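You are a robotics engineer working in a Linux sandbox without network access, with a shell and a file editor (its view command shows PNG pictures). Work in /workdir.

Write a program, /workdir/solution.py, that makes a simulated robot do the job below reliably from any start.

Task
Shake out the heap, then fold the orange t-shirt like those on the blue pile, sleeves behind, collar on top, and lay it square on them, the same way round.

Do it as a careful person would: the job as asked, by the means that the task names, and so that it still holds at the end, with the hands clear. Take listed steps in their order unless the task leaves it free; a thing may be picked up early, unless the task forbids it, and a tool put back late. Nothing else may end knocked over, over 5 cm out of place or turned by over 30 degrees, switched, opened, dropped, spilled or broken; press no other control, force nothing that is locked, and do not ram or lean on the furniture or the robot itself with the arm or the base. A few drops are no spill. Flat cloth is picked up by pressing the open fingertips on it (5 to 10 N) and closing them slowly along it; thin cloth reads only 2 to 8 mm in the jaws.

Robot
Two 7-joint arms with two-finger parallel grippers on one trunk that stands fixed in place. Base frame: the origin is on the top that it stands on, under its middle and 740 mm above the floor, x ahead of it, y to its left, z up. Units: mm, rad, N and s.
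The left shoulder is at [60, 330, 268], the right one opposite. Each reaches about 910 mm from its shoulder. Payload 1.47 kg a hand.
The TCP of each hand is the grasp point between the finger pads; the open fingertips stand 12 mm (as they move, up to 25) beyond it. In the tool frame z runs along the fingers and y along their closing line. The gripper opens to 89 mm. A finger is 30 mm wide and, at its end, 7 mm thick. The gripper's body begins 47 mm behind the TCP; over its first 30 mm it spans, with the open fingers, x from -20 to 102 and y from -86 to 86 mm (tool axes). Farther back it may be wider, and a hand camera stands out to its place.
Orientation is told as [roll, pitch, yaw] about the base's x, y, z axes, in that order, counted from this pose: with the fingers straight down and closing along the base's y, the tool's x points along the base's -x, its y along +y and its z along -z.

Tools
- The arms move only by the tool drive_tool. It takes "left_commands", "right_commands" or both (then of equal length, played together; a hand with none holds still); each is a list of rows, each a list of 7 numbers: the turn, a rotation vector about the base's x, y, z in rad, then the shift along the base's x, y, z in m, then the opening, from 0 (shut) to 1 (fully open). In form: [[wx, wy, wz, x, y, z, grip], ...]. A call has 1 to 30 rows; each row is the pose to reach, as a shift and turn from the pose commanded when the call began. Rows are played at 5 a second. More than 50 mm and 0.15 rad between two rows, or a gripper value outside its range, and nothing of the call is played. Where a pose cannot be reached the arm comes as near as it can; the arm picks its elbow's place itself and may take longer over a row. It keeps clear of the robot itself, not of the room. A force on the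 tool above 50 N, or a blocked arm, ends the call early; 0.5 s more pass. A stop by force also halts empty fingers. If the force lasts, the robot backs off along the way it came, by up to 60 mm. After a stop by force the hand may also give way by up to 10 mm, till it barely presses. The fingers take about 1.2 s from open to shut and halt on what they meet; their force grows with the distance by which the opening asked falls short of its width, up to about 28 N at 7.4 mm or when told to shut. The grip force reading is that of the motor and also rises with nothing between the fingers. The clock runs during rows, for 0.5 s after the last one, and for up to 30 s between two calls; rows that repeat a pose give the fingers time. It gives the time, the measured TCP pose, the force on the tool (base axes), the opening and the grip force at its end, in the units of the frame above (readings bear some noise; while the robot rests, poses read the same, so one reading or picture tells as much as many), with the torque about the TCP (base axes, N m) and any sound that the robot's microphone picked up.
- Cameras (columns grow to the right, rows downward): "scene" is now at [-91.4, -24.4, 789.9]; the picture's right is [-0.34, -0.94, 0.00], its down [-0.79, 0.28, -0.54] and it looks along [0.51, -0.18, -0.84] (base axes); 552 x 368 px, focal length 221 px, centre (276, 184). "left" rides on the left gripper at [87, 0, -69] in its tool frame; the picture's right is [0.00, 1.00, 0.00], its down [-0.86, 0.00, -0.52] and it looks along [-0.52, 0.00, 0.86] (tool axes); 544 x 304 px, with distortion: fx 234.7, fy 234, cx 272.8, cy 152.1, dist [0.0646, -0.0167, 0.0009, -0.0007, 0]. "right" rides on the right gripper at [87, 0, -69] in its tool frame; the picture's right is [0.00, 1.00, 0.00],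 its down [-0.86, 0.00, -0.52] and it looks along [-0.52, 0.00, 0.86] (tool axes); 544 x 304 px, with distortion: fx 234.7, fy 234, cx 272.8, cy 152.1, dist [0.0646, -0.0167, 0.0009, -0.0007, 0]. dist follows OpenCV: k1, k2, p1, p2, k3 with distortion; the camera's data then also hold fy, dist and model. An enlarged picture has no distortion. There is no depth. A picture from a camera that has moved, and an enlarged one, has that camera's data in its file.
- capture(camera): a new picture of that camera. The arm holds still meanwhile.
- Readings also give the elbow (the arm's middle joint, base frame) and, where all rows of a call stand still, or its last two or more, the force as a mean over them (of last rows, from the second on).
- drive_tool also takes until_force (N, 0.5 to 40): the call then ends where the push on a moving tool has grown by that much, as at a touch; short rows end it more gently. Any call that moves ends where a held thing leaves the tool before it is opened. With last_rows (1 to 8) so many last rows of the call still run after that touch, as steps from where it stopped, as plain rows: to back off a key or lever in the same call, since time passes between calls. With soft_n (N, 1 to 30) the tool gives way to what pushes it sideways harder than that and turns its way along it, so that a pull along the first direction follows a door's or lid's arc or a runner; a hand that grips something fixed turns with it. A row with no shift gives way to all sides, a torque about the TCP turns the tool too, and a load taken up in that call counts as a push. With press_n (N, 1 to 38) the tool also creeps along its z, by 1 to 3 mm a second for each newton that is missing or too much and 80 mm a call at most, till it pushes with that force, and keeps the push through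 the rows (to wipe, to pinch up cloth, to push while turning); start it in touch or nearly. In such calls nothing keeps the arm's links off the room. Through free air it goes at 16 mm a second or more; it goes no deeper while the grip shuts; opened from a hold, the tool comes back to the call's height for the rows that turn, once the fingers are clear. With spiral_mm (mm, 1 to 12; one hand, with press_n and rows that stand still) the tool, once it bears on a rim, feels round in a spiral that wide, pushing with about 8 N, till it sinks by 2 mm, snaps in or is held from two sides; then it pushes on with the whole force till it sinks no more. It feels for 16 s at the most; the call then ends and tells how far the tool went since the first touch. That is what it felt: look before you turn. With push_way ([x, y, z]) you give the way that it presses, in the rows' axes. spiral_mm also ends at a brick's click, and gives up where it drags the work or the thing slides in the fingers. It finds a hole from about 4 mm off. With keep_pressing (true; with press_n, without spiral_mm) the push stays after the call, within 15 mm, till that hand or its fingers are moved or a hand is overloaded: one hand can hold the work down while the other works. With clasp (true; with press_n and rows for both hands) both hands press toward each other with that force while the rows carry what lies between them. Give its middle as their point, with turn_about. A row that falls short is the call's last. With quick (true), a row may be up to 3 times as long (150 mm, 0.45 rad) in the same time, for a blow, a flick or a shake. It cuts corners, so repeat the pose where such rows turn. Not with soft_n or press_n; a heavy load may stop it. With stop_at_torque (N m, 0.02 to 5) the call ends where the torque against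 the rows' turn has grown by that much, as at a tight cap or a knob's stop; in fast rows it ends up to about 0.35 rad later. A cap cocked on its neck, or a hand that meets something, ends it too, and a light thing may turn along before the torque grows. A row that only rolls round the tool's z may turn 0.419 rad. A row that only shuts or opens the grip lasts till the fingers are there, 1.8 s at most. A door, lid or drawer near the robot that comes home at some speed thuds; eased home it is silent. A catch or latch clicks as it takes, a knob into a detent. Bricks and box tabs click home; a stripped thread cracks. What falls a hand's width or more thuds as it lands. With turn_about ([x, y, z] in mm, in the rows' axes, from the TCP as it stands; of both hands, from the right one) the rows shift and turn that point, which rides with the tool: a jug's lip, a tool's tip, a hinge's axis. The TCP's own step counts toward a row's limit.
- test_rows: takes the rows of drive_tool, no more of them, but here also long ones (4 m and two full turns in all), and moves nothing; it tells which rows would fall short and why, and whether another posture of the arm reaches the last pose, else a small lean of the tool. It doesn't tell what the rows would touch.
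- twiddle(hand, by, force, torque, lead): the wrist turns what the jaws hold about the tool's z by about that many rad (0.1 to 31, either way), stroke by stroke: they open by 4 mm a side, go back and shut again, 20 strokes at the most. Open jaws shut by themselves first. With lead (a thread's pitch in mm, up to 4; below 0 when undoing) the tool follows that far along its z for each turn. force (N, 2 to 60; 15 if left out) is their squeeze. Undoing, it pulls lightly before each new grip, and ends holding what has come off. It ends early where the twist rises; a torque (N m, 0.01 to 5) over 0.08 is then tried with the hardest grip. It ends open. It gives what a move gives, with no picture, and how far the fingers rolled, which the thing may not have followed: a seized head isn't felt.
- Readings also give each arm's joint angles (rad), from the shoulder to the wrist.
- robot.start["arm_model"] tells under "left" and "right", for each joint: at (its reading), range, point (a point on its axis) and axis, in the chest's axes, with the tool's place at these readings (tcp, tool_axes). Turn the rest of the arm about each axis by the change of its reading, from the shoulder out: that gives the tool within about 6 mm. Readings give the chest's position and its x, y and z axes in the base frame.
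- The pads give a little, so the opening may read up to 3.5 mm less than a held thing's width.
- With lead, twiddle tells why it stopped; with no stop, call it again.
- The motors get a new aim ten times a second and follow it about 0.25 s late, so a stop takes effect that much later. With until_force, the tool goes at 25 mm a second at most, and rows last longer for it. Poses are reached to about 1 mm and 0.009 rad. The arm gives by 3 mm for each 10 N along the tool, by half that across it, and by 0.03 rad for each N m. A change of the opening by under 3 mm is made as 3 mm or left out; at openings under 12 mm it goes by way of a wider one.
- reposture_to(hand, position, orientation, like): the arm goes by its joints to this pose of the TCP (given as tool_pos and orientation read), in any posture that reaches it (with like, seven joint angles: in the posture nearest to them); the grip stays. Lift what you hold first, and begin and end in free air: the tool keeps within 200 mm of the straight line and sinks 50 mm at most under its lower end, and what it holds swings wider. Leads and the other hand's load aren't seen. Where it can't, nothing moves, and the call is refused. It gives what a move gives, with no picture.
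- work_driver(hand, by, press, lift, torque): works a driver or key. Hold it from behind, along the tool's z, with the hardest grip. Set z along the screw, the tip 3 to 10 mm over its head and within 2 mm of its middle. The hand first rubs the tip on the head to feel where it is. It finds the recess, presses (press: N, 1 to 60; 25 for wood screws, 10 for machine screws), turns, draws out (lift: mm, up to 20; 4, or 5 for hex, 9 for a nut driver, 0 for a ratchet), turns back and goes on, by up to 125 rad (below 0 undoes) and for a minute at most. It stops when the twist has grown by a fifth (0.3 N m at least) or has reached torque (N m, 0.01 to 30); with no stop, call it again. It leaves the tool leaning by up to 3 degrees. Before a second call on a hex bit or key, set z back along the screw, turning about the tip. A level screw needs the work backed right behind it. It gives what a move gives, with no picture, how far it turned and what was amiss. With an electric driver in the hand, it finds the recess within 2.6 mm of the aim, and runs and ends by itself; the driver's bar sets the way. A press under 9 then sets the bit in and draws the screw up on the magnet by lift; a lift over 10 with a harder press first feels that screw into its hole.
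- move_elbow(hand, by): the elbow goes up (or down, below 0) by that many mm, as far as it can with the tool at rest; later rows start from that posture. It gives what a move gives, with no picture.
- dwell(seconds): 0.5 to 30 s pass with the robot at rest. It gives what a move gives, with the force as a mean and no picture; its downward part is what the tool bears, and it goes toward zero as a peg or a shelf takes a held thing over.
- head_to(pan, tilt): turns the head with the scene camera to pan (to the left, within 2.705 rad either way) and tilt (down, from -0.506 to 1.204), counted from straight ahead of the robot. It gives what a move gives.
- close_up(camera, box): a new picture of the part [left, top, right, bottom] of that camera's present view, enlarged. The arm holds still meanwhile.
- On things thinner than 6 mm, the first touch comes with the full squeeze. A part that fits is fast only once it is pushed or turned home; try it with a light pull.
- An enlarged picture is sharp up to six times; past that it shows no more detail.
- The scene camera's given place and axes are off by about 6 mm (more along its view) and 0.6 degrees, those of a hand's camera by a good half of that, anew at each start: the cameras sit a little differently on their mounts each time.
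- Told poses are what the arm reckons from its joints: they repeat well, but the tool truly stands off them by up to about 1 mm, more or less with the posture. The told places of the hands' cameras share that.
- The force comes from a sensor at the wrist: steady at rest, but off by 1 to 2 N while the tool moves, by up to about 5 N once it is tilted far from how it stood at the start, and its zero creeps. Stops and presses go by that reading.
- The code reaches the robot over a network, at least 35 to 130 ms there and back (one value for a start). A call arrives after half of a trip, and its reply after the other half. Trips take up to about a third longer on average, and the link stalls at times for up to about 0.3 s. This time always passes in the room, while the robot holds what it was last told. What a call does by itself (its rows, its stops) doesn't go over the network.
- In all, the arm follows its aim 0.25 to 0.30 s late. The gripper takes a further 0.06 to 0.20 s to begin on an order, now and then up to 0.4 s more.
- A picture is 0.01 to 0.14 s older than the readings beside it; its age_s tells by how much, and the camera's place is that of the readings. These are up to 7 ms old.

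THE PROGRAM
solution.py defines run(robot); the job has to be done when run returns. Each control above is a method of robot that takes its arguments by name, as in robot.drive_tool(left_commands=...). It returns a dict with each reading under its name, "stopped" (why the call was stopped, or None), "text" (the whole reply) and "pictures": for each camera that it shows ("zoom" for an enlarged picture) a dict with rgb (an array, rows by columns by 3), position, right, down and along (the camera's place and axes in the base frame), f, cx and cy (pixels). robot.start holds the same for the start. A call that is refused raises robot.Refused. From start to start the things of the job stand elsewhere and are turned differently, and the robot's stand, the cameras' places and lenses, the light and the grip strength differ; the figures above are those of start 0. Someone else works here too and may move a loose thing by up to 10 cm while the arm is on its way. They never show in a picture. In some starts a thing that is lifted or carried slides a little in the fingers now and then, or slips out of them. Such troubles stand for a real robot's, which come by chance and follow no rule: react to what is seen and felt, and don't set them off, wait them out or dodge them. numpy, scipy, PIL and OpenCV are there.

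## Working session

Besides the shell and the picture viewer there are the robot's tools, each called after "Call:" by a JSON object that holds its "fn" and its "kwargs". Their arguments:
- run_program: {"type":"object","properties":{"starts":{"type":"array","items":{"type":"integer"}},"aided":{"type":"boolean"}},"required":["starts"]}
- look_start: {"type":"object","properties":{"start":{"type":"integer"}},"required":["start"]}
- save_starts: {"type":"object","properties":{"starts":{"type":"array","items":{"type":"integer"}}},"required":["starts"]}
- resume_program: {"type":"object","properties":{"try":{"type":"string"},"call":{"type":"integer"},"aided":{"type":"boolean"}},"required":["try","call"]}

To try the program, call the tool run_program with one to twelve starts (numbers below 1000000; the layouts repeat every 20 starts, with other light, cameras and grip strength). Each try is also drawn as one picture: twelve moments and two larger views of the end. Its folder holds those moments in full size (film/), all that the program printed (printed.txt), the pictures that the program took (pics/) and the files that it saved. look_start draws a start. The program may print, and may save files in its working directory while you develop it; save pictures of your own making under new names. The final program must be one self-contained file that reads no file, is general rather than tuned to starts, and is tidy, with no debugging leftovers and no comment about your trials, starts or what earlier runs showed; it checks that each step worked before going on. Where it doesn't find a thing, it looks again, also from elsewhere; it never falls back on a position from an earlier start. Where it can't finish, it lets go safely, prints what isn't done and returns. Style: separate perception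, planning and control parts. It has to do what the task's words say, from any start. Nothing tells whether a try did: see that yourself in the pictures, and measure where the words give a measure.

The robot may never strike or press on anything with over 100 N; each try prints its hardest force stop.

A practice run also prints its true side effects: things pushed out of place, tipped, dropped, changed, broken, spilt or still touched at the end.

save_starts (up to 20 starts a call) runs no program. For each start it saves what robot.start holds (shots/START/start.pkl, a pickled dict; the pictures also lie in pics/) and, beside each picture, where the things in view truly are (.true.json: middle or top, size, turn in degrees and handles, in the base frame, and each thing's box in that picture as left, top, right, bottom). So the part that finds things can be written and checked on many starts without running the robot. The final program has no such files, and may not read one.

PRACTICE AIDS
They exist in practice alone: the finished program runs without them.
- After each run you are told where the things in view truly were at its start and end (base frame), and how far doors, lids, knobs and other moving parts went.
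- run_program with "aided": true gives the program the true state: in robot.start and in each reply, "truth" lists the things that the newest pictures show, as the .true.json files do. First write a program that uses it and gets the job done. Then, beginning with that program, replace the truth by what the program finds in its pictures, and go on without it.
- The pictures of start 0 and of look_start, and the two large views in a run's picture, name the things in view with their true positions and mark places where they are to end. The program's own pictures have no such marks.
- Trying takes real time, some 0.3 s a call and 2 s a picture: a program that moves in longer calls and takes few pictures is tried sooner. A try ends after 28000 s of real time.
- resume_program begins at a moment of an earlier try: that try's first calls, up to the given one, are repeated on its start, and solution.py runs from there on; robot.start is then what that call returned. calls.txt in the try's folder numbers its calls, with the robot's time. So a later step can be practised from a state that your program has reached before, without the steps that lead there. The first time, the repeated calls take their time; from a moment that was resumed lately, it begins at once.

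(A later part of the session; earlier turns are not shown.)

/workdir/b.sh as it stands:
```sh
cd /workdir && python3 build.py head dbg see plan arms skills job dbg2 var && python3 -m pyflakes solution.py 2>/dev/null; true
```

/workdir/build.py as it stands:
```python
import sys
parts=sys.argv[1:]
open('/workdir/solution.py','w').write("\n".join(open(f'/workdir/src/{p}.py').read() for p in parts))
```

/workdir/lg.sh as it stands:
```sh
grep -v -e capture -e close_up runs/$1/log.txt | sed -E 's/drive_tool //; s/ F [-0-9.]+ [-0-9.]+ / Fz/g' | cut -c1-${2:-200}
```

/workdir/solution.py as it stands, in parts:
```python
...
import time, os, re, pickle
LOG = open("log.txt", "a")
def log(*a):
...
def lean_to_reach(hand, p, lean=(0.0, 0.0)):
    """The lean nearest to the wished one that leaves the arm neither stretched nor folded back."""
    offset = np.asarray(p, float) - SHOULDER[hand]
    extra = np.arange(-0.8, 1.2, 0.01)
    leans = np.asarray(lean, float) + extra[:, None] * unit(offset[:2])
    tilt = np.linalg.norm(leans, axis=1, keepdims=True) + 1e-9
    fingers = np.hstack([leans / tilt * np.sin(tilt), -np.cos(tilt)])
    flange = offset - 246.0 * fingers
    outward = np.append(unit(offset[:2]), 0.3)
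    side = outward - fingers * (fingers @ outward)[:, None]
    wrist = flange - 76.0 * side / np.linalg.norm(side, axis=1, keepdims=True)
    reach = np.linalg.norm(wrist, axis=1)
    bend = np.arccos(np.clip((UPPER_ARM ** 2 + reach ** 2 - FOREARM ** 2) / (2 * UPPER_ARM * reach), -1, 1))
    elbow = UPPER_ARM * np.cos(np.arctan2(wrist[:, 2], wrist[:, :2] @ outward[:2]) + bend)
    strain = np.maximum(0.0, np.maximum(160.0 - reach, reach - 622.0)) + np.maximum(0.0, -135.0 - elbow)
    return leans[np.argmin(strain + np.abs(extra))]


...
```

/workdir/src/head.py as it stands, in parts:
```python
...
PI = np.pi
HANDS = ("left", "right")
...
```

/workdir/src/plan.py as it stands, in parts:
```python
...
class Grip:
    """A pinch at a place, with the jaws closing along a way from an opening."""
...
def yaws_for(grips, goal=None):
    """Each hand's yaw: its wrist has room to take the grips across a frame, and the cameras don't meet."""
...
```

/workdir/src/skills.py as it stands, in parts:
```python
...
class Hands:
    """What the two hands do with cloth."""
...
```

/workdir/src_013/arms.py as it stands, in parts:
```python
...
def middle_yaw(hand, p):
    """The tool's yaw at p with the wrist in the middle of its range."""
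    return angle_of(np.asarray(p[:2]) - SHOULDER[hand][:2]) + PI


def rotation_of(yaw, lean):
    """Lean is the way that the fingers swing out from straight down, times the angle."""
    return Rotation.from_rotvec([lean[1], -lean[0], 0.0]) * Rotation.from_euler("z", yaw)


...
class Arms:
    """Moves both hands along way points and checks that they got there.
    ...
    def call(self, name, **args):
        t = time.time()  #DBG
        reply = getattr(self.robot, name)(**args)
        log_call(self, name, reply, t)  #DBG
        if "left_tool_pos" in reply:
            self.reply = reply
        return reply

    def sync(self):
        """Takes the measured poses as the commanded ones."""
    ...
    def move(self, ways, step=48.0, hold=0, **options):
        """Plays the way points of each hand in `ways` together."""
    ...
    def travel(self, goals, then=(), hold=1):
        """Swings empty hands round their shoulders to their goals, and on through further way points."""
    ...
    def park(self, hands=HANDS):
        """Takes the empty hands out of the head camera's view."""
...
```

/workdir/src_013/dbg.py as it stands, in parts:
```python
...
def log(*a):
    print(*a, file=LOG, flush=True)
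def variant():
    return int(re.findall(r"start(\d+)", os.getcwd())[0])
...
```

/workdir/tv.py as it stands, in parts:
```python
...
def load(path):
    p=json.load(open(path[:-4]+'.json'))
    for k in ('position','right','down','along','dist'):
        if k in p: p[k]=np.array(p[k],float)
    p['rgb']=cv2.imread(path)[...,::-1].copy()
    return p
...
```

View /workdir/runs/014_start1/film.png

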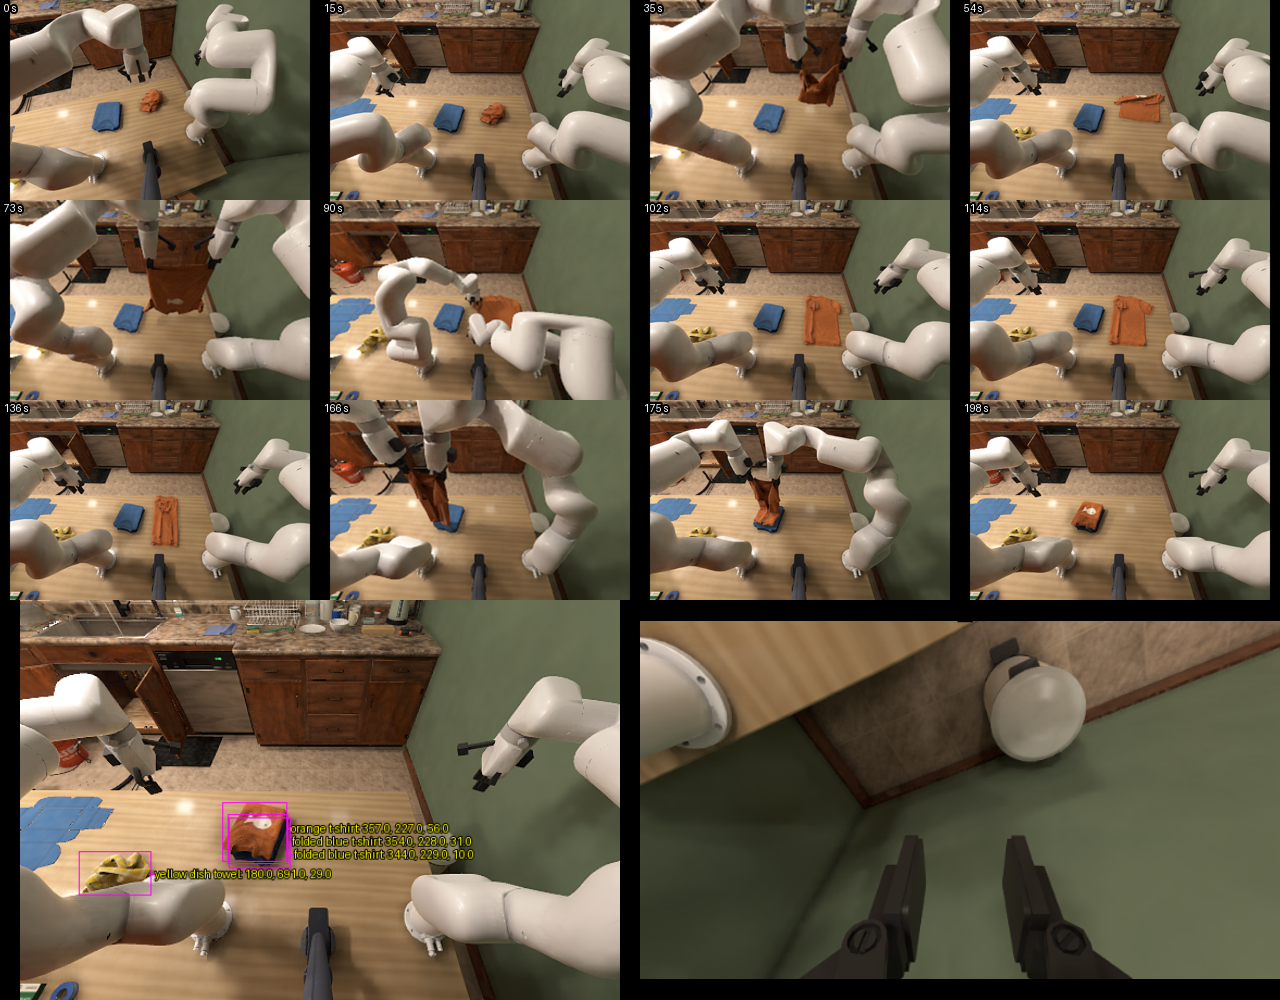

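```bash
cd /workdir && ls runs/014_start1/film; python3 - <<'E'
import json,glob
for f in sorted(glob.glob('shots/1/pics/*.true.json')):
    for t in json.load(open(f))['things']:
        if 'blue' in t['name']: print(t)
E
grep -h -E "\|l .* q |\|r .* q " runs/014_*/log.txt | python3 -c "
import sys,re
for l in sys.stdin:
    for m in re.finditer(r'\|(\w) (-?\d+ -?\d+ -?\d+) F [^w]* w\S+ q ([-0-9. ]+)',l):
        q=[float(v) for v in m.group(3).split()]
        if abs(q[2])>1.35: print(l[:6],m.group(1),m.group(2),q)
"
```

```text
00_0s.png
01_15s.png
02_35s.png
03_54s.png
04_73s.png
05_90s.png
06_102s.png
07_114s.png
08_136s.png
09_166s.png
10_175s.png
11_198s.png
{'name': 'folded blue t-shirt', 'centre': [354.0, 228.0, 31.0], 'size': [189.0, 229.0, 21.0], 'yaw': 77.0, 'tilt': 0, 'foot_top_z': [21.0, 42.0], 'box': [364, 4, 527, 152]}
{'name': 'folded blue t-shirt', 'centre': [354.0, 228.0, 31.0], 'size': [189.0, 229.0, 21.0], 'yaw': 77.0, 'tilt': 0, 'foot_top_z': [21.0, 42.0]}
{'name': 'folded blue t-shirt', 'centre': [354.0, 228.0, 31.0], 'size': [189.0, 229.0, 21.0], 'yaw': 77.0, 'tilt': 0, 'foot_top_z': [21.0, 42.0], 'box': [150, 187, 203, 241]}
[61] d r 182 13 29 [-0.5, -0.5, 1.8, 2.6, 0.9, 0.6, 0.7]
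[62] d r 182 14 27 [-0.5, -0.5, 1.8, 2.6, 0.9, 0.6, 0.7]
[79] d l 162 -174 130 [-0.7, -0.7, 1.8, 2.0, 0.8, 1.1, 0.8]
[82] d l 166 -170 31 [-0.9, -0.7, 2.2, 2.0, 0.8, 0.8, 0.7]
[83] d l 167 -171 28 [-0.9, -0.7, 2.2, 2.0, 0.8, 0.8, 0.7]
[84] d l 172 -97 50 [-0.7, -0.5, 2.0, 2.3, 0.8, 0.8, 0.7]
[74] d r 179 137 130 [-0.6, -0.6, 1.8, 2.1, 0.7, 1.1, 0.8]
[77] d r 178 139 30 [-0.8, -0.7, 2.1, 2.1, 0.9, 0.8, 0.7]
[78] d r 179 140 27 [-0.8, -0.7, 2.1, 2.1, 0.9, 0.8, 0.7]
[79] d r 180 51 45 [-0.5, -0.5, 1.8, 2.4, 0.8, 0.7, 0.6]
[86] d l 182 -161 129 [-0.7, -0.6, 1.9, 2.0, 0.7, 1.0, 0.9]
[89] d l 192 -161 29 [-0.9, -0.8, 2.1, 2.0, 0.9, 0.9, 0.7]
[90] d l 193 -162 27 [-0.9, -0.8, 2.1, 2.0, 0.9, 0.9, 0.7]
[91] d l 192 -63 46 [-0.6, -0.5, 1.9, 2.4, 0.8, 0.7, 0.7]
[108]  l 568 65 131 [-1.8, -0.8, 2.0, 1.7, 0.9, 1.2, 1.5]
[111]  l 571 70 30 [-1.9, -0.9, 2.2, 1.8, 1.0, 1.0, 1.4]
[112]  l 558 69 29 [-1.9, -0.9, 2.2, 1.8, 1.0, 1.0, 1.4]
[58] d r 175 47 130 [-0.1, -0.5, 1.4, 2.4, 0.7, 0.9, 0.8]
[61] d r 173 48 30 [-0.6, -0.5, 1.9, 2.5, 0.8, 0.6, 0.7]
[62] d r 174 49 28 [-0.6, -0.5, 2.0, 2.5, 0.8, 0.6, 0.7]
[79] d l 168 -191 210 [-0.7, -0.8, 1.7, 1.8, 0.8, 1.4, 0.8]
[80] d l 168 -192 211 [-0.7, -0.8, 1.7, 1.8, 0.8, 1.4, 0.8]
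[87] d l 171 -194 211 [-0.7, -0.7, 1.7, 1.8, 0.8, 1.3, 0.8]
[88] d l 170 -194 211 [-0.7, -0.7, 1.7, 1.8, 0.8, 1.3, 0.8]
[95] d l 173 -193 212 [-0.7, -0.7, 1.7, 1.8, 0.7, 1.3, 0.8]
[96] d l 171 -193 211 [-0.7, -0.7, 1.7, 1.8, 0.7, 1.3, 0.8]
[125]  l 357 -177 130 [-1.1, -0.9, 1.8, 1.7, 1.0, 1.2, 0.8]
[128]  l 355 -178 29 [-1.2, -1.0, 2.0, 1.8, 1.1, 1.0, 0.7]
[129]  l 357 -178 27 [-1.2, -1.1, 2.0, 1.8, 1.1, 1.0, 0.7]
[130]  l 377 -6 477 [-0.9, -0.3, 1.4, 1.3, 0.3, 1.8, -0.0]
[131]  l 377 -6 477 [-0.8, -0.3, 1.4, 1.3, 0.3, 1.7, -0.0]
[136]  l 504 32 106 [-1.5, -0.7, 2.0, 2.0, 0.8, 0.9, -0.6]
[137]  l 526 32 205 [-1.5, -0.6, 1.8, 1.8, 0.7, 1.1, -0.5]
[146]  l 260 47 31 [-0.6, -0.8, 1.7, 2.6, 1.1, 0.9, -1.5]
[147]  l 262 46 27 [-0.6, -0.8, 1.7, 2.6, 1.2, 0.9, -1.5]
[152]  l 601 46 468 [-1.9, -0.5, 1.9, 1.0, 0.6, 1.6, -1.4]
[153]  l 203 42 64 [-0.2, -0.7, 1.4, 2.7, 1.0, 0.9, -1.2]
[57] d l 196 -168 130 [-0.7, -0.7, 1.8, 1.9, 0.8, 1.1, 0.8]
[60] d l 199 -170 30 [-0.9, -0.8, 2.1, 2.0, 0.9, 0.9, 0.7]
[61] d l 200 -171 27 [-0.9, -0.8, 2.1, 2.0, 0.9, 0.9, 0.7]
[60] d l 176 12 30 [-0.3, -0.4, 1.7, 2.7, 0.8, 0.6, 0.7]
[61] d l 177 10 27 [-0.4, -0.4, 1.7, 2.7, 0.8, 0.5, 0.7]
[130]  r 191 49 30 [-0.8, -0.4, 2.1, 2.5, 0.6, 0.6, 0.9]
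[131]  r 192 50 26 [-0.8, -0.4, 2.1, 2.5, 0.6, 0.6, 0.9]
[161]  l 500 56 106 [-1.6, -0.6, 2.1, 2.0, 0.6, 1.0, 1.2]
[162]  l 521 56 205 [-1.6, -0.5, 1.9, 1.8, 0.5, 1.2, 1.3]
[177]  l 243 -30 129 [-0.3, -0.4, 1.4, 2.4, 0.5, 0.9, -0.9]
[180]  l 243 -33 29 [-0.9, -0.5, 2.0, 2.4, 0.7, 0.6, -1.0]
[181]  l 244 -35 27 [-0.9, -0.5, 2.1, 2.4, 0.8, 0.6, -1.1]
[187]  l 203 -1 65 [-0.2, -0.3, 1.5, 2.6, 0.5, 0.6, -0.8]
```

```bash
cd /workdir && cat > src/x_reach.py <<'E'
def run(robot):
    arms = Arms(robot); hands = Hands(arms, None)
    mode = variant() // 20 % 3
    cases = [((163, -200), (458, -268)), ((160, -175), (470, -250)), ((160, -255), (470, -320)), ((190, -165), (490, -230)),
             ((480, 200), (160, 140)), ((480, 110), (160, 50)), ((470, 0), (160, -70))]
    for a, b in cases:
        arms.park()
        grips = [Grip(a, np.array([0, 1.]), 40), Grip(b, np.array([0, 1.]), 40)]
        goals = {h: dict(p=(*g.place, 210), yaw=y, lean=(0, 0), w=40) for h, g, y in zip(HANDS, grips, yaws_for(grips))}
        log("CASE", a, b)
        try:
            arms.travel(goals)
            for h in HANDS:
                if abs(arms.reply[h + "_joint angles"][2]) > 1.1:
                    log("  elbow", arms.reply[h + "_elbow"])
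                    if mode == 0: r = arms.call("move_elbow", hand=h, by=150); log(r["text"][:150])
                    if mode == 1:
                        pose = arms.pose[h]; sign = 1 if h == "left" else -1; mid = middle_yaw(h, pose)
                        arms.call("reposture_to", hand=h, position=pose[:3].tolist(), orientation=rotation_of(pose[3], pose[4:6]).as_euler("xyz").tolist(),
                                  like=[sign * (PI - mid), 0.2, 0.0, 1.9, 0.0, 1.0, sign * (pose[3] - mid)])
                    arms.sync()
                    log("  elbow", arms.reply[h + "_elbow"])
            near = "left" if a[0] < b[0] else "right"
            arms.move({h: [dict(z=60 if h == near else 150)] for h in HANDS})
            log("  elbow", arms.reply[near + "_elbow"])
            arms.move({h: [dict(z=170)] for h in HANDS})
        except (Trouble, robot.Refused) as e:
            log("  TROUBLE", e)
E
python3 build.py head dbg see plan arms skills x_reach
```

```text
(no output)
```

Call:
{"fn": "run_program", "kwargs": {"starts": [13,33,53], "aided": true}}

```text
start 13: the program ran to its end; ended at 56 s after 29 calls; force stops 0; side effects: none; picture: runs/015_start13/film.png
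truly, at the start (base frame, mm): orange t-shirt middle [392.0, -119.0, 32.0], its own corners (two of the hem, then the upper outer ends) [[471.0, -115.0, 1.0], [399.0, -124.0, 1.0], [343.0, -21.0, 1.0], [447.0, -196.0, 1.0]], the middle of its top edge [308.0, -97.0, 5.0], 20% lying open; folded blue t-shirt middle [346.0, 220.0, 31.0], turned 112.0 degrees; folded blue t-shirt middle [338.0, 212.0, 10.0], turned 110.0 degrees
truly, at the end (base frame, mm): orange t-shirt middle [392.0, -119.0, 32.0], its own corners (two of the hem, then the upper outer ends) [[471.0, -115.0, 1.0], [399.0, -124.0, 1.0], [343.0, -21.0, 1.0], [447.0, -196.0, 1.0]], the middle of its top edge [308.0, -97.0, 5.0], 20% lying open; folded blue t-shirt middle [346.0, 220.0, 31.0], turned 112.0 degrees; folded blue t-shirt middle [338.0, 212.0, 10.0], turned 110.0 degrees

start 33: the program ran to its end; ended at 62 s after 32 calls; force stops 0; side effects: none; picture: runs/015_start33/film.png
truly, at the start (base frame, mm): orange t-shirt middle [392.0, -119.0, 32.0], its own corners (two of the hem, then the upper outer ends) [[471.0, -115.0, 1.0], [399.0, -124.0, 1.0], [343.0, -21.0, 1.0], [447.0, -196.0, 1.0]], the middle of its top edge [308.0, -97.0, 5.0], 20% lying open; folded blue t-shirt middle [346.0, 220.0, 31.0], turned 112.0 degrees; folded blue t-shirt middle [338.0, 212.0, 10.0], turned 110.0 degrees
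truly, at the end (base frame, mm): orange t-shirt middle [392.0, -119.0, 32.0], its own corners (two of the hem, then the upper outer ends) [[471.0, -115.0, 1.0], [399.0, -124.0, 1.0], [343.0, -21.0, 1.0], [447.0, -196.0, 1.0]], the middle of its top edge [308.0, -97.0, 5.0], 20% lying open; folded blue t-shirt middle [346.0, 220.0, 31.0], turned 112.0 degrees; folded blue t-shirt middle [338.0, 212.0, 10.0], turned 110.0 degrees

start 53: the program ran to its end; ended at 53 s after 24 calls; force stops 0; side effects: pressed on wally- with the arm or base; picture: runs/015_start53/film.png
truly, at the start (base frame, mm): orange t-shirt middle [392.0, -119.0, 32.0], its own corners (two of the hem, then the upper outer ends) [[471.0, -115.0, 1.0], [399.0, -124.0, 1.0], [343.0, -21.0, 1.0], [447.0, -196.0, 1.0]], the middle of its top edge [308.0, -97.0, 5.0], 20% lying open; folded blue t-shirt middle [346.0, 220.0, 31.0], turned 112.0 degrees; folded blue t-shirt middle [338.0, 212.0, 10.0], turned 110.0 degrees
truly, at the end (base frame, mm): orange t-shirt middle [392.0, -119.0, 32.0], its own corners (two of the hem, then the upper outer ends) [[471.0, -115.0, 1.0], [399.0, -124.0, 1.0], [343.0, -21.0, 1.0], [447.0, -196.0, 1.0]], the middle of its top edge [308.0, -97.0, 5.0], 20% lying open; folded blue t-shirt middle [346.0, 220.0, 31.0], turned 112.0 degrees; folded blue t-shirt middle [338.0, 212.0, 10.0], turned 110.0 degrees
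```

```bash
cd /workdir; for s in 13 33; do echo == $s; sh lg.sh 015_start$s 170 | grep -v -E "\|l 3[78][0-9] 4[78][0-9] (29|30)[0-9]" | sed -E 's/ Fz[-0-9.]+ w[0-9.]+//g; s/ real=[0-9]+//'; done; sh lg.sh 015_start53 | grep -E "CASE|elbow|TROUB"
```

```text
== 13
CASE (163, -200) (458, -268)
[2] t=4.5  |l 168 -191 211 q 0.4 0.4 1.1 1.8 -0.4 1.2 1.6 |r 458 -269 210 q -0.2 -0.2 0.3 2.3 0.1 1.0 0.1
[3] t=5.9  |l 167 -191 60 q 0.6 0.6 0.9 1.9 -0.7 0.9 1.8 |r 459 -269 150 q -0.2 -0.1 0.3 2.4 0.1 0.8 0.1
  elbow [208.2, 186.8, 483.0]
[4] t=7.1  |l 168 -190 170 q 0.4 0.5 1.1 1.9 -0.5 1.1 1.7 |r 458 -269 170 q -0.2 -0.2 0.3 2.4 0.1 0.9 0.1
CASE (160, -175) (470, -250)
[6] t=12.5  |l 159 -175 209 q 0.3 0.4 1.2 1.9 -0.4 1.2 1.7 |r 470 -249 210 q -0.2 -0.2 0.4 2.2 0.1 1.0 0.1
  elbow [168.9, 243.0, 530.7]
[7] move_elbow t=13.8  |l 160 -175 210 q 0.7 0.2 0.7 1.9 -0.2 1.1 1.5 |r 470 -249 210 q -0.2 -0.2 0.4 2.3 0.1 1.0 0.1
time: 13.8
left_tool_pos: [159.7, -175.2, 209.8]
left_orientation: [-0.002, -0.006, 3.14]
left_ft_force: [0.1, -0.2, -0.1]
left_wrist_torque: [0.03, 0
  elbow [114.1, 237.1, 546.2]
[8] t=15.2  |l 160 -176 60 q 0.8 0.5 0.6 2.0 -0.4 0.7 1.6 |r 470 -250 150 q -0.2 -0.1 0.4 2.4 0.0 0.8 0.2
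  elbow [155.0, 185.1, 509.9]
[9] t=16.4  |l 160 -174 170 q 0.7 0.3 0.7 2.0 -0.2 1.0 1.5 |r 470 -250 170 q -0.2 -0.1 0.4 2.3 0.1 0.9 0.1
CASE (160, -255) (470, -320)
[11] t=21.5  |l 184 -204 215 q 0.7 0.3 0.7 1.7 -0.2 1.2 1.5 |r 470 -320 210 q -0.3 -0.2 0.3 2.3 0.1 1.0 -0.0
  TROUBLE a hand fell short by 56 mm
CASE (190, -165) (490, -230)
[13] t=26.1  |l 190 -165 210 q 0.6 0.2 0.8 1.9 -0.2 1.1 1.4 |r 490 -230 210 q -0.2 -0.1 0.4 2.2 0.0 1.0 0.2
[14] t=27.4  |l 190 -165 60 q 0.8 0.5 0.6 2.1 -0.4 0.7 1.6 |r 490 -230 150 q -0.2 0.0 0.4 2.3 -0.0 0.9 0.2
  elbow [161.9, 194.1, 512.0]
[15] t=28.8  |l 190 -165 171 q 0.7 0.2 0.7 2.0 -0.2 1.0 1.4 |r 491 -230 171 q -0.2 -0.0 0.4 2.2 0.0 0.9 0.2
CASE (480, 200) (160, 140)
[17] t=33.3  |l 480 199 209 q 0.3 -0.1 0.0 2.2 0.0 1.0 0.3 |r 160 140 209 q -0.4 -0.5 1.6 2.0 0.5 1.2 1.0
  elbow [-40.1, -228.0, 528.9]
[18] move_elbow t=34.5  |l 480 200 209 q 0.3 -0.1 0.0 2.2 0.0 1.0 0.3 |r 160 140 210 q -0.6 -0.1 1.9 2.0 0.2 1.1 1.2
time: 34.5
left_tool_pos: [480.2, 199.5, 209.2]
left_orientation: [-0.001, 0.0, 3.14]
left_ft_force: [0.1, 0.0, 0.1]
left_wrist_torque: [-0.02, -0.01,
  elbow [39.2, -255.2, 555.0]
[19] t=36.1  |l 481 199 150 q 0.3 0.0 0.0 2.3 -0.0 0.9 0.3 |r 161 140 60 q -0.9 -0.5 2.2 2.2 0.6 0.8 1.0
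  elbow [-9.9, -175.9, 513.0]
[20] t=38.0  |l 480 200 170 q 0.3 -0.0 0.0 2.2 -0.0 0.9 0.3 |r 160 140 170 q -0.7 -0.2 2.0 2.1 0.3 1.0 1.2
CASE (480, 110) (160, 50)
[23] t=46.3  |l 480 109 209 q 0.3 0.0 0.1 2.1 -0.0 1.1 0.5 |r 160 50 210 q 0.1 -0.5 1.0 2.3 0.5 1.1 0.9
[24] t=47.6  |l 481 110 149 q 0.3 0.1 0.1 2.1 -0.0 0.9 0.5 |r 160 50 60 q -0.5 -0.3 1.8 2.5 0.5 0.6 1.0
  elbow [3.1, -241.8, 547.2]
[25] t=48.8  |l 481 110 170 q 0.3 0.1 0.1 2.1 -0.0 0.9 0.5 |r 159 50 170 q 0.2 -0.4 1.1 2.4 0.4 1.0 1.0
CASE (470, 0) (160, -70)
[27] t=53.0  |l 470 0 210 q 0.4 0.2 0.3 1.8 -0.1 1.1 0.7 |r 160 -69 209 q 0.3 -0.9 0.7 2.6 0.5 1.3 0.7
[28] t=54.3  |l 471 0 150 q 0.4 0.3 0.3 1.9 -0.1 0.9 0.7 |r 160 -70 60 q 0.2 -0.6 1.1 2.9 0.8 0.7 0.6
  elbow [-80.9, -317.0, 530.1]
[29] t=55.5  |l 470 1 170 q 0.4 0.3 0.3 1.9 -0.1 1.0 0.7 |r 160 -70 170 q 0.3 -0.9 0.8 2.7 0.6 1.2 0.7
== 33
CASE (163, -200) (458, -268)
[2] t=4.5  |l 169 -190 211 q 0.4 0.4 1.1 1.8 -0.4 1.2 1.6 |r 458 -268 211 q -0.2 -0.2 0.4 2.3 0.1 1.0 0.1
[3] t=5.9  |l 169 -190 60 q 0.6 0.6 0.9 2.0 -0.6 0.8 1.8 |r 458 -268 150 q -0.2 -0.1 0.4 2.4 0.1 0.8 0.1
  elbow [206.0, 187.0, 484.0]
[4] t=7.1  |l 168 -189 170 q 0.5 0.4 1.0 1.9 -0.4 1.1 1.6 |r 458 -268 170 q -0.2 -0.2 0.4 2.4 0.1 0.9 0.1
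CASE (160, -175) (470, -250)
[6] t=12.3  |l 160 -176 210 q 0.3 0.4 1.2 1.9 -0.4 1.2 1.7 |r 471 -249 210 q -0.2 -0.2 0.4 2.3 0.1 1.0 0.1
  elbow [165.0, 241.9, 531.9]
[7] reposture_to t=14.5  |l 160 -175 210 q 1.4 0.2 -0.0 1.9 0.0 1.1 1.4 |r 471 -249 210 q -0.2 -0.2 0.4 2.3 0.1 1.0 0.1
  elbow [78.0, 231.1, 548.1]
[8] t=15.9  |l 160 -175 60 q 1.4 0.4 -0.0 2.1 0.0 0.7 1.4 |r 470 -249 150 q -0.2 -0.1 0.4 2.3 0.0 0.9 0.2
  elbow [90.9, 173.0, 519.0]
[9] t=17.1  |l 160 -175 170 q 1.4 0.2 0.0 2.0 -0.0 1.0 1.4 |r 471 -249 171 q -0.2 -0.1 0.4 2.3 0.0 0.9 0.2
CASE (160, -255) (470, -320)
[12] t=23.6  |l 183 -202 216 q 0.5 0.5 1.0 1.7 -0.4 1.2 1.6 |r 470 -320 210 q -0.3 -0.2 0.3 2.3 0.1 1.0 -0.0
  TROUBLE a hand fell short by 58 mm
CASE (190, -165) (490, -230)
[14] t=28.6  |l 190 -165 210 q 0.3 0.3 1.1 1.9 -0.3 1.1 1.6 |r 491 -229 210 q -0.2 -0.1 0.4 2.2 0.0 1.0 0.2
  elbow [157.9, 251.0, 538.0]
[15] reposture_to t=30.7  |l 190 -164 210 q 1.4 0.2 -0.1 1.9 0.0 1.1 1.3 |r 491 -229 210 q -0.2 -0.1 0.4 2.2 0.0 1.0 0.2
  elbow [82.1, 236.0, 549.1]
[16] t=32.1  |l 191 -165 59 q 1.3 0.4 -0.0 2.1 0.0 0.7 1.3 |r 490 -229 150 q -0.2 0.0 0.4 2.3 -0.0 0.9 0.2
  elbow [97.1, 175.8, 520.0]
[17] t=33.3  |l 190 -164 169 q 1.3 0.2 -0.0 2.0 0.0 1.0 1.3 |r 490 -230 171 q -0.2 -0.0 0.4 2.2 0.0 0.9 0.2
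CASE (480, 200) (160, 140)
[20] t=39.8  |l 480 200 211 q -0.0 -0.1 0.3 2.2 0.0 1.0 0.3 |r 160 140 210 q -0.4 -0.5 1.6 2.0 0.6 1.2 1.0
  elbow [-48.9, -224.1, 524.1]
[21] reposture_to t=42.6  |l 480 200 211 q -0.0 -0.1 0.3 2.2 0.0 1.0 0.3 |r 160 140 210 q 1.2 0.1 0.2 2.0 -0.0 1.1 1.4
  elbow [77.0, -264.0, 557.9]
[22] t=44.0  |l 480 200 150 q -0.0 0.0 0.3 2.3 -0.0 0.9 0.3 |r 160 140 60 q 1.2 0.3 0.2 2.2 -0.1 0.7 1.4
  elbow [103.9, -200.0, 531.9]
[23] t=45.2  |l 480 200 170 q -0.0 -0.0 0.3 2.2 0.0 0.9 0.3 |r 160 139 170 q 1.1 0.1 0.2 2.1 -0.0 0.9 1.4
CASE (480, 110) (160, 50)
[26] t=51.4  |l 480 110 209 q 0.0 0.0 0.5 2.1 -0.0 1.1 0.5 |r 160 49 210 q 0.1 -0.5 1.0 2.3 0.5 1.1 0.9
[27] t=52.8  |l 480 110 149 q 0.0 0.1 0.5 2.1 -0.1 0.9 0.5 |r 160 50 61 q -0.5 -0.3 1.8 2.5 0.4 0.6 1.0
  elbow [5.1, -242.8, 547.9]
[28] t=54.0  |l 481 110 170 q 0.0 0.1 0.5 2.1 -0.1 0.9 0.5 |r 160 50 171 q 0.2 -0.4 1.1 2.4 0.4 1.0 1.0
CASE (470, 0) (160, -70)
[30] t=58.9  |l 472 0 210 q 0.1 0.2 0.6 1.8 -0.1 1.1 0.8 |r 160 -69 209 q 0.3 -0.9 0.7 2.6 0.5 1.3 0.7
[31] t=61.0  |l 471 -1 150 q 0.2 0.3 0.6 1.9 -0.2 1.0 0.8 |r 160 -70 60 q 0.2 -0.6 1.1 2.9 0.8 0.7 0.6
  elbow [-81.8, -316.2, 529.0]
[32] t=62.2  |l 470 -0 171 q 0.2 0.3 0.6 1.9 -0.2 1.0 0.8 |r 160 -71 170 q 0.4 -0.9 0.8 2.7 0.6 1.2 0.7
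CASE (163, -200) (458, -268)
  elbow [169.1, 231.0, 527.1]
  elbow [169.1, 231.0, 527.1]
  elbow [208.9, 190.2, 485.0]
CASE (160, -175) (470, -250)
  elbow [-10.1, 207.0, 530.1]
  elbow [-10.1, 207.0, 530.1]
  elbow [-31.0, 150.3, 487.0]
CASE (160, -255) (470, -320)
  TROUBLE a hand fell short by 62 mm
CASE (190, -165) (490, -230)
  elbow [167.2, 252.1, 534.8]
  elbow [167.2, 252.1, 534.8]
  elbow [214.1, 208.9, 492.2]
CASE (480, 200) (160, 140)
  elbow [-63.9, -217.0, 514.1]
  elbow [-63.9, -217.0, 514.1]
  elbow [-67.0, -165.0, 480.2]
CASE (480, 110) (160, 50)
  elbow [-113.0, -272.0, 502.9]
  elbow [-113.0, -272.0, 502.9]
  elbow [-91.0, -218.2, 498.0]
CASE (470, 0) (160, -70)
  TROUBLE stopped in row 7 (right hand): the arm was blocked (upper arm on something outside); the commanded pose is now the measured one
```

```bash
cd /workdir; tail -8 runs/015_start53/log.txt | cut -c1-330; grep -h "blocked" runs/*/log.txt | cut -c1-330 | head -12; python3 - <<'E'
import pickle,numpy as np
from scipy.spatial.transform import Rotation as R
s=pickle.load(open('/workdir/shots/0/start.pkl','rb'))
for h in('left','right'):
    m=s['arm_model'][h]
    print(h,{k:(v if k!='joints' else None) for k,v in m.items()} if isinstance(m,dict) else m)
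    for j in m.get('joints',[]): print(j)
E
```

```text
  elbow [-113.0, -272.0, 502.9]
[21] drive_tool t=42.6 real=2  |l 480 110 150 F 0.2 0.0 0.1 w39.6 q -0.0 0.1 0.5 2.1 -0.1 0.9 0.5 |r 161 50 59 F -0.2 -0.1 0.2 w40.5 q -0.4 -0.6 1.7 2.5 0.9 0.8 0.6
  elbow [-91.0, -218.2, 498.0]
[22] drive_tool t=44.6 real=1  |l 480 110 170 F -0.1 -0.3 -0.3 w39.6 q -0.0 0.1 0.5 2.1 -0.1 0.9 0.5 |r 160 50 169 F 0.2 -0.1 0.0 w40.5 q -0.1 -0.7 1.3 2.4 0.7 1.1 0.7
[23] drive_tool t=46.6 real=2  |l 380 480 300 F 0.2 -0.2 -0.2 w39.6 q -0.4 -0.4 -0.1 2.2 -0.0 1.3 -0.4 |r 379 -480 298 F -0.5 -0.1 0.5 w40.5 q -0.6 -0.4 0.1 2.3 0.0 1.3 -0.5
CASE (470, 0) (160, -70)
[24] drive_tool t=52.7 real=5 stopped in row 7 (right hand): the arm was blocked (upper arm on something outside); the commanded pose is now |l 466 5 210 F -0.2 -0.3 0.1 w39.6 q 0.0 0.2 0.7 1.9 -0.2 1.1 0.8 |r 168 -73 212 F 0.1 -0.1 0.4 w40.5 q 0.1 -1.0 0.8 2.6 0.6 1.4 0.6
  TROUBLE stopped in row 7 (right hand): the arm was blocked (upper arm on something outside); the commanded pose is now the measured one
[59] drive_tool t=120.0 real=4 stopped in row 7 (right hand): the arm was blocked (upper arm on something outside); the commanded pose is now the measured one |l 488 -77 141 y3.13 F -3.4 3.4 1.1 w39.3 |r 265 -216 140 y3.13 F 0.0 -4.0 2.5 w39.3
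[21] drive_tool t=35.9 real=6 stopped in row 12 (left hand): the arm was blocked (arm near the other arm); the commanded pose is now the measured one |l 419 -36 129 y0.65 F -0.6 0.1 -1.6 w49.9 |r 438 -156 128 y3.07 F -3.6 1.8 -3.0 w49.2
[7] drive_tool t=7.1 real=4 stopped in row 7 (left hand): the arm was blocked (forearm on something outside); the commanded pose is now th |l 340 381 251 F 0.0 -0.1 -0.1 w88.8 q -0.2 -1.0 0.0 2.8 0.0 1.0 -0.2 |r 351 -172 304 F -0.2 0.0 -0.4 w88.8 q 0.1 -0.8 0.3 2.6 0.3 1.1 -0.1
[7] drive_tool t=6.4 real=4 stopped in row 7 (left hand): the arm was blocked (upper arm on something outside); the commanded pose is now  |l 330 298 254 F 0.0 0.0 0.8 w88.9 q -0.1 -1.0 0.1 2.8 0.2 1.1 -0.6 |r 355 -213 304 F -0.4 0.4 0.5 w88.9 q -0.0 -0.8 0.3 2.6 0.3 1.2 0.0
[7] drive_tool t=6.8 real=4 stopped in row 7 (left hand): the arm was blocked (upper arm on something outside); the commanded pose is now  |l 323 340 252 F 0.1 0.1 0.6 w88.7 q -0.1 -1.1 0.0 2.8 0.1 1.1 -0.3 |r 353 -195 304 F -0.4 -0.5 0.0 w88.7 q 0.1 -0.8 0.2 2.6 0.3 1.1 0.0
[7] drive_tool t=6.8 real=5 stopped in row 7 (left hand): the arm was blocked (forearm on something outside); the commanded pose is now th |l 333 383 256 F -0.5 -0.2 -0.1 w88.8 q -0.2 -1.0 0.0 2.8 0.0 1.0 -0.3 |r 354 -200 304 F -0.1 0.0 -0.3 w88.8 q 0.1 -0.8 0.2 2.6 0.3 1.1 0.1
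[8] drive_tool t=8.5 real=4 stopped in row 7 (left hand): the arm was blocked (forearm on something outside); the commanded pose is now th |l 332 392 260 F -0.1 -0.4 -0.1 w88.8 q -0.2 -1.0 -0.0 2.8 -0.0 1.1 -0.3 |r 355 -210 303 F -0.3 0.0 -0.5 w88.8 q 0.1 -0.8 0.2 2.6 0.3 1.1 0.1
[7] drive_tool t=7.4 real=3 stopped in row 7 (left hand): the arm was blocked (upper arm on something outside); the commanded pose is now  |l 340 312 251 F 0.1 0.2 -0.3 w88.7 q -0.1 -1.0 0.1 2.8 0.2 1.0 -0.4 |r 352 -184 305 F -0.2 -0.1 -0.3 w88.7 q -0.1 -0.9 0.4 2.6 0.4 1.1 -0.1
[7] drive_tool t=6.5 real=3 stopped in row 7 (left hand): the arm was blocked (upper arm on something outside); the commanded pose is now  |l 305 281 230 F -0.7 0.1 0.3 w88.7 q -0.1 -1.1 0.2 2.8 0.3 1.2 -0.5 |r 356 -220 304 F 0.5 0.0 0.7 w88.7 q 0.0 -0.8 0.2 2.6 0.3 1.1 0.1
[7] drive_tool t=6.7 real=5 stopped in row 7 (left hand): the arm was blocked (upper arm on something outside); the commanded pose is now  |l 339 329 249 F -0.4 -0.3 0.1 w88.8 q -0.1 -1.0 0.0 2.8 0.1 1.0 -0.3 |r 352 -180 304 F -0.2 0.9 -0.7 w88.8 q -0.0 -0.9 0.4 2.6 0.4 1.1 -0.2
[7] drive_tool t=7.6 real=5 stopped in row 7 (left hand): the arm was blocked (forearm on something outside); the commanded pose is now th |l 346 354 243 F -0.1 -0.2 -0.2 w88.8 q -0.1 -1.0 0.1 2.9 0.1 0.9 -0.0 |r 348 -140 304 F 0.4 -0.4 -0.2 w88.8 q 0.3 -0.8 0.2 2.6 0.2 1.0 -0.2
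[7] drive_tool t=6.3 real=4 stopped in row 7 (left hand): the arm was blocked (forearm on something outside); the commanded pose is now th |l 325 352 254 F 0.5 -0.7 -0.2 w88.7 q -0.3 -1.1 0.2 2.8 0.2 1.1 -0.4 |r 352 -186 304 F 0.0 0.0 0.2 w88.7 q -0.0 -0.8 0.3 2.6 0.4 1.1 -0.1
left {'at': [0.77056, 0.08412, 0.09547, 1.6448, -0.00785, 1.41267, -2.27504], 'range': [[-3.05433, 3.05433], [-2.02458, 2.05949], [-3.05433, 3.05433], [-0.05236, 3.15905], [-3.05433, 3.05433], [-1.65806, 3.10669], [-3.05433, 3.05433]], 'point': [[60.0, 330.0, 0.0], [60.0, 330.0, 0.0], [77.7, 312.8, 292.0], [111.6, 273.0, 287.6], [338.8, 6.2, 310.3], [338.8, 6.2, 310.3], [388.0, -51.7, 213.3]], 'axis': [[0.0, 0.0, -1.0], [0.6965, 0.7176, 0.0], [-0.0603, 0.0586, -0.9965], [0.7615, 0.6482, -0.008], [-0.6392, 0.7528, 0.1572], [0.7623, 0.6472, -0.0002], [0.0, 0.0003, 1.0]], 'slides': [False, False, False, False, False, False, False], 'tcp': [388.0, -51.8, 63.5], 'tool_axes': [[-1.0, 0.0003, 0.0], [0.0003, 1.0, -0.0003], [0.0, -0.0003, -1.0]]}
right {'at': [-1.01107, -0.37874, 0.36774, 2.0916, 0.13526, 1.40621, 2.45358], 'range': [[-3.05433, 3.05433], [-2.02458, 2.05949], [-3.05433, 3.05433], [-0.05236, 3.15905], [-3.05433, 3.05433], [-1.65806, 3.10669], [-3.05433, 3.05433]], 'point': [[60.0, -330.0, 0.0], [60.0, -330.0, 0.0], [2.5, -238.2, 272.3], [42.6, -266.7, 290.4], [319.7, -481.6, 310.3], [319.7, -481.6, 310.3], [378.4, -530.0, 213.4]], 'axis': [[0.0, 0.0, 1.0], [0.8474, 0.531, 0.0], [-0.1963, 0.3133, 0.9291], [0.6133, 0.7786, -0.1329], [0.7613, -0.6276, -0.163], [0.6361, 0.7716, 0.0001], [0.0008, -0.0005, -1.0]], 'slides': [False, False, False, False, False, False, False], 'tcp': [378.5, -530.1, 63.6], 'tool_axes': [[-1.0, 0.0013, -0.0008], [0.0013, 1.0, -0.0005], [0.0008, -0.0005, -1.0]]}
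```

View /workdir/runs/015_start53/film.png

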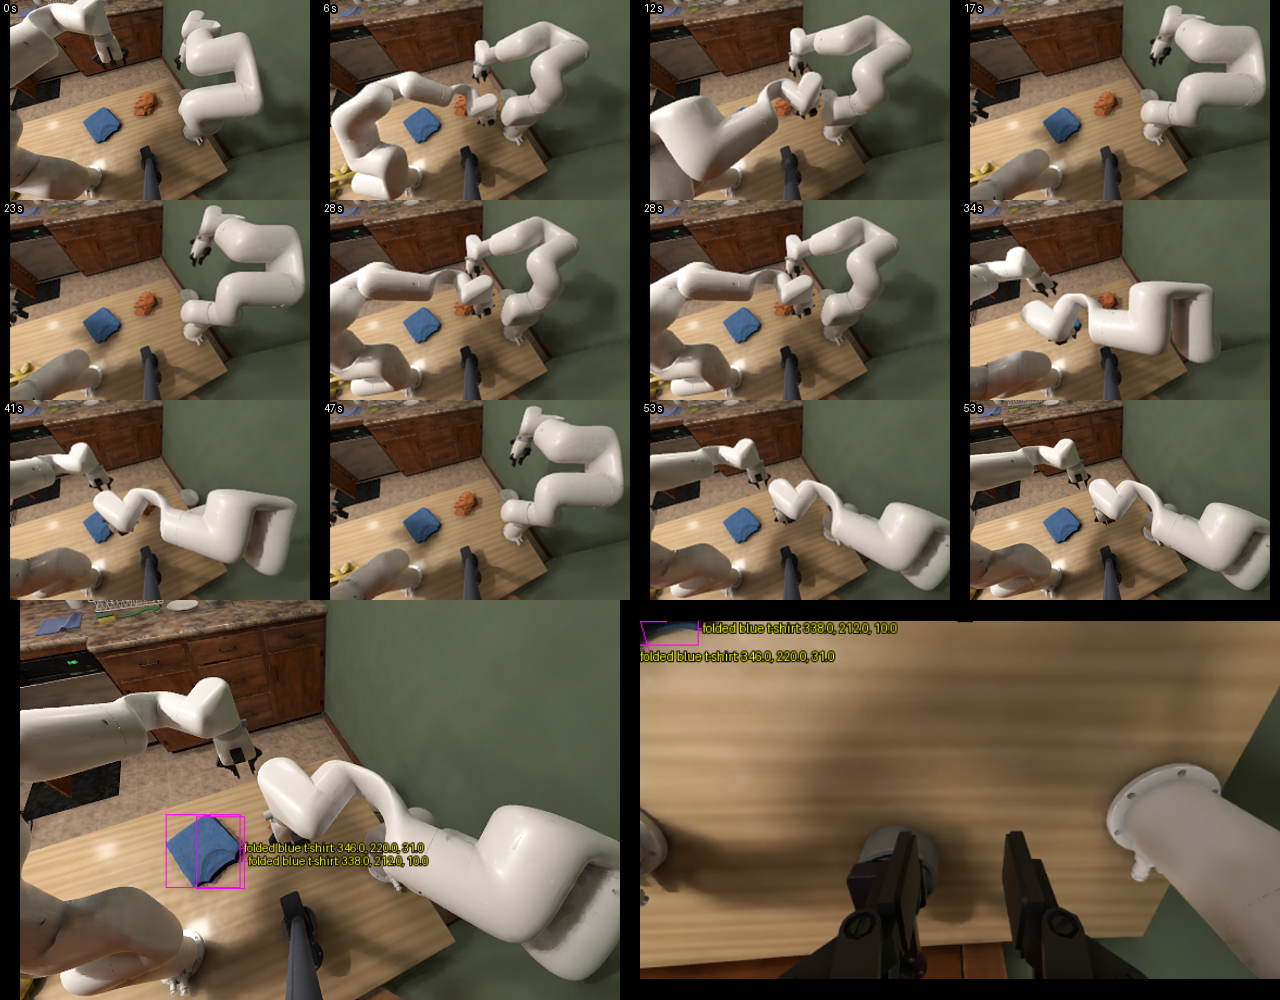

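```bash
cd /workdir && cat > back.py <<'E'
import sys,re,glob,numpy as np
out=[]
for f in sorted(glob.glob('/workdir/runs/%s_*/log.txt'%sys.argv[1])):
    tag=''
    for l in open(f):
        if 'SHOW' in l: tag=l.split()[2]
        for m in re.finditer(r'\|(\w) (-?\d+ -?\d+ -?\d+) F [^w]* w\S+ q ([-0-9. ]+)',l):
            q=[float(v) for v in m.group(3).split()]
            b=-np.sin(q[1])*np.cos(q[0])
            if b>float(sys.argv[2]): out.append((round(b,2),f.split('/')[-2][4:],tag,l[:5],m.group(1),m.group(2),q))
for o in sorted(out,reverse=True)[:int(sys.argv[3]) if len(sys.argv)>3 else 30]: print(*o)
E
python3 back.py 014 0.55 40
```

```text
0.78 start53 hem [154] l 182 42 164 [0.1, -0.9, 1.0, 2.6, 0.8, 1.2, -1.0]
0.75 start53 tips [135] l 210 32 430 [-0.3, -0.9, 0.7, 1.9, 0.6, 1.8, -0.2]
0.75 start53 side [64]  r 174 -78 162 [0.3, -0.9, 0.8, 2.7, 0.7, 1.2, 0.6]
0.75 start1 side [64]  r 174 -102 160 [0.3, -0.9, 0.8, 2.8, 0.6, 1.2, 0.7]
0.74 start53  [12]  l 323 165 304 [-0.5, -1.0, 0.9, 2.3, 0.3, 1.5, 1.3]
0.72 start53 tips [115] l 210 131 430 [0.0, -0.8, 0.5, 2.0, 0.3, 1.9, -0.8]
0.72 start53 hem [143] l 259 51 131 [-0.4, -0.9, 1.2, 2.6, 0.9, 1.2, -1.4]
0.72 start53  [11]  l 328 176 305 [-0.4, -0.9, 0.8, 2.3, 0.2, 1.4, 1.0]
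0.71 start53 tips [32]  l 212 107 430 [0.1, -0.8, 0.4, 2.0, 0.3, 1.8, -1.5]
0.7 start87 tips [160] l 211 56 430 [-0.2, -0.8, 0.7, 1.9, 0.5, 1.9, 1.5]
0.7 start32 side [74]  r 169 -70 131 [0.2, -0.8, 0.9, 2.8, 0.7, 1.1, 0.5]
0.7 start108 shoulders [66]  l 161 131 422 [0.2, -0.8, 0.5, 2.0, 0.3, 2.0, -0.9]
0.69 start65 side [66]  l 156 61 423 [0.3, -0.8, 0.5, 2.0, 0.4, 1.8, -0.8]
0.69 start65 hem [85]  l 182 115 162 [0.3, -0.8, 0.7, 2.8, 0.5, 1.2, 2.2]
0.69 start65 hem [51]  r 184 -150 163 [0.3, -0.8, 0.6, 2.7, 0.4, 1.3, -1.0]
0.69 start65 hem [51]  l 182 112 165 [0.3, -0.8, 0.7, 2.7, 0.5, 1.2, -1.0]
0.69 start53 spread [103] r 302 -42 334 [-0.5, -0.9, 1.0, 2.0, 0.4, 1.5, 1.3]
0.69 start108 hem [51]  l 182 120 161 [0.3, -0.8, 0.7, 2.7, 0.5, 1.2, -1.0]
0.69 start1 strip [96]  l 329 170 304 [-0.5, -0.9, 0.9, 2.3, 0.3, 1.5, 1.4]
0.66 start87 spread [148] r 305 -68 334 [-0.4, -0.8, 1.0, 2.1, 0.3, 1.5, 1.4]
0.64 start87 shoulders [83]  r 165 -287 419 [-0.1, -0.7, 0.3, 2.0, 0.0, 2.4, 1.6]
0.64 start65 tips [32]  l 216 193 430 [0.0, -0.7, 0.4, 2.0, 0.2, 2.1, -1.3]
0.64 start108 tips [32]  l 216 194 429 [0.1, -0.7, 0.3, 2.0, 0.2, 2.1, -1.7]
0.63 start65 tips [32]  r 217 -235 429 [-0.2, -0.7, 0.3, 2.0, 0.2, 2.2, -0.9]
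0.63 start65 side [66]  r 170 -297 416 [-0.2, -0.7, 0.3, 2.1, 0.0, 2.4, 1.6]
0.63 start53 hem [52]  l 182 33 164 [0.2, -0.7, 0.9, 2.6, 0.6, 1.1, -0.9]
0.63 start53 hem [153] l 203 42 64 [-0.2, -0.7, 1.4, 2.7, 1.0, 0.9, -1.2]
0.63 start32 spread [19]  r 334 -65 334 [-0.5, -0.8, 1.0, 2.0, 0.3, 1.5, 1.4]
0.63 start1 strip [94]  l 360 251 322 [-0.5, -0.8, 0.6, 2.3, 0.3, 1.5, 1.1]
0.63 start1  [12]  l 349 178 304 [-0.5, -0.8, 0.9, 2.3, 0.2, 1.4, 1.5]
0.62 start65 drape [145] l 356 411 324 [0.3, -0.7, -0.6, 2.3, -0.0, 1.5, -1.2]
0.62 start53 tips [105] r 170 -184 129 [0.3, -0.7, 0.7, 2.8, 0.4, 1.3, -0.2]
0.62 start32 side [80]  r 183 -187 153 [0.3, -0.7, 0.5, 2.8, 0.3, 1.4, 0.5]
0.62 start108 shoulders [66]  r 162 -168 421 [0.3, -0.7, 0.4, 2.0, 0.2, 2.1, -1.0]
0.62 start1 tips [32]  l 210 80 430 [0.3, -0.7, 0.4, 2.0, 0.3, 1.7, -1.4]
0.59 start87 side [141] l 376 161 304 [-0.8, -1.0, 1.0, 2.2, 0.4, 1.5, 1.2]
0.59 start65 drape [146] l 354 423 324 [0.4, -0.7, -0.7, 2.2, -0.1, 1.5, -1.6]
0.59 start53 hem [147] l 262 46 27 [-0.6, -0.8, 1.7, 2.6, 1.2, 0.9, -1.5]
0.59 start53 hem [146] l 260 47 31 [-0.6, -0.8, 1.7, 2.6, 1.1, 0.9, -1.5]
0.59 start32 tips [31]  l 210 73 430 [0.4, -0.7, 0.4, 2.0, 0.3, 1.7, -1.3]
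```

```bash
cd /workdir && sh b.sh && python3 - <<'E'
import re,numpy as np
src=open('solution.py').read()
for lim in (135,105,85):
    g={}; exec(src.replace('-135.0 - elbow',f'-{lim}.0 - elbow').replace('open("log.txt", "a")','None'),g)
    print('limit',lim,' r:',*[f'{r:5d}' for r in (120,150,200,250,280,310,350)])
    for z in (24,65,130,165,300,425): print('   z',f'{z:4d}   ',*[f"{g['lean_to_reach']('left',(60+r,330,z))[0]:5.2f}" for r in (120,150,200,250,280,310,350)])
E
```

```text
limit 135  r:   120   150   200   250   280   310   350
   z   24    -0.46 -0.34 -0.15  0.00  0.00  0.00  0.00
   z   65    -0.43 -0.31 -0.12  0.00  0.00  0.00  0.00
   z  130    -0.54 -0.43 -0.24 -0.03  0.00  0.00  0.00
   z  165    -0.60 -0.49 -0.30 -0.09  0.00  0.00  0.00
   z  300    -0.69 -0.56 -0.36 -0.17 -0.05  0.00  0.00
   z  425    -0.57 -0.44 -0.24 -0.06  0.00  0.00  0.00
limit 105  r:   120   150   200   250   280   310   350
   z   24    -0.46 -0.34 -0.15  0.00  0.00  0.00  0.00
   z   65    -0.47 -0.36 -0.16  0.00  0.00  0.00  0.00
   z  130    -0.63 -0.52 -0.34 -0.13  0.00  0.00  0.00
   z  165    -0.69 -0.58 -0.39 -0.20 -0.07  0.00  0.00
   z  300    -0.80 -0.69 -0.48 -0.29 -0.17 -0.05  0.00
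   z  425    -0.74 -0.59 -0.38 -0.19 -0.08  0.00  0.00
limit 85  r:   120   150   200   250   280   310   350
   z   24    -0.46 -0.34 -0.15  0.00  0.00  0.00  0.00
   z   65    -0.52 -0.41 -0.22  0.00  0.00  0.00  0.00
   z  130    -0.68 -0.58 -0.40 -0.20 -0.07  0.00  0.00
   z  165    -0.75 -0.64 -0.46 -0.27 -0.15 -0.01  0.00
   z  300     1.16 -0.77 -0.56 -0.37 -0.25 -0.13  0.00
   z  425    -0.80 -0.70 -0.47 -0.27 -0.16 -0.05  0.00
```

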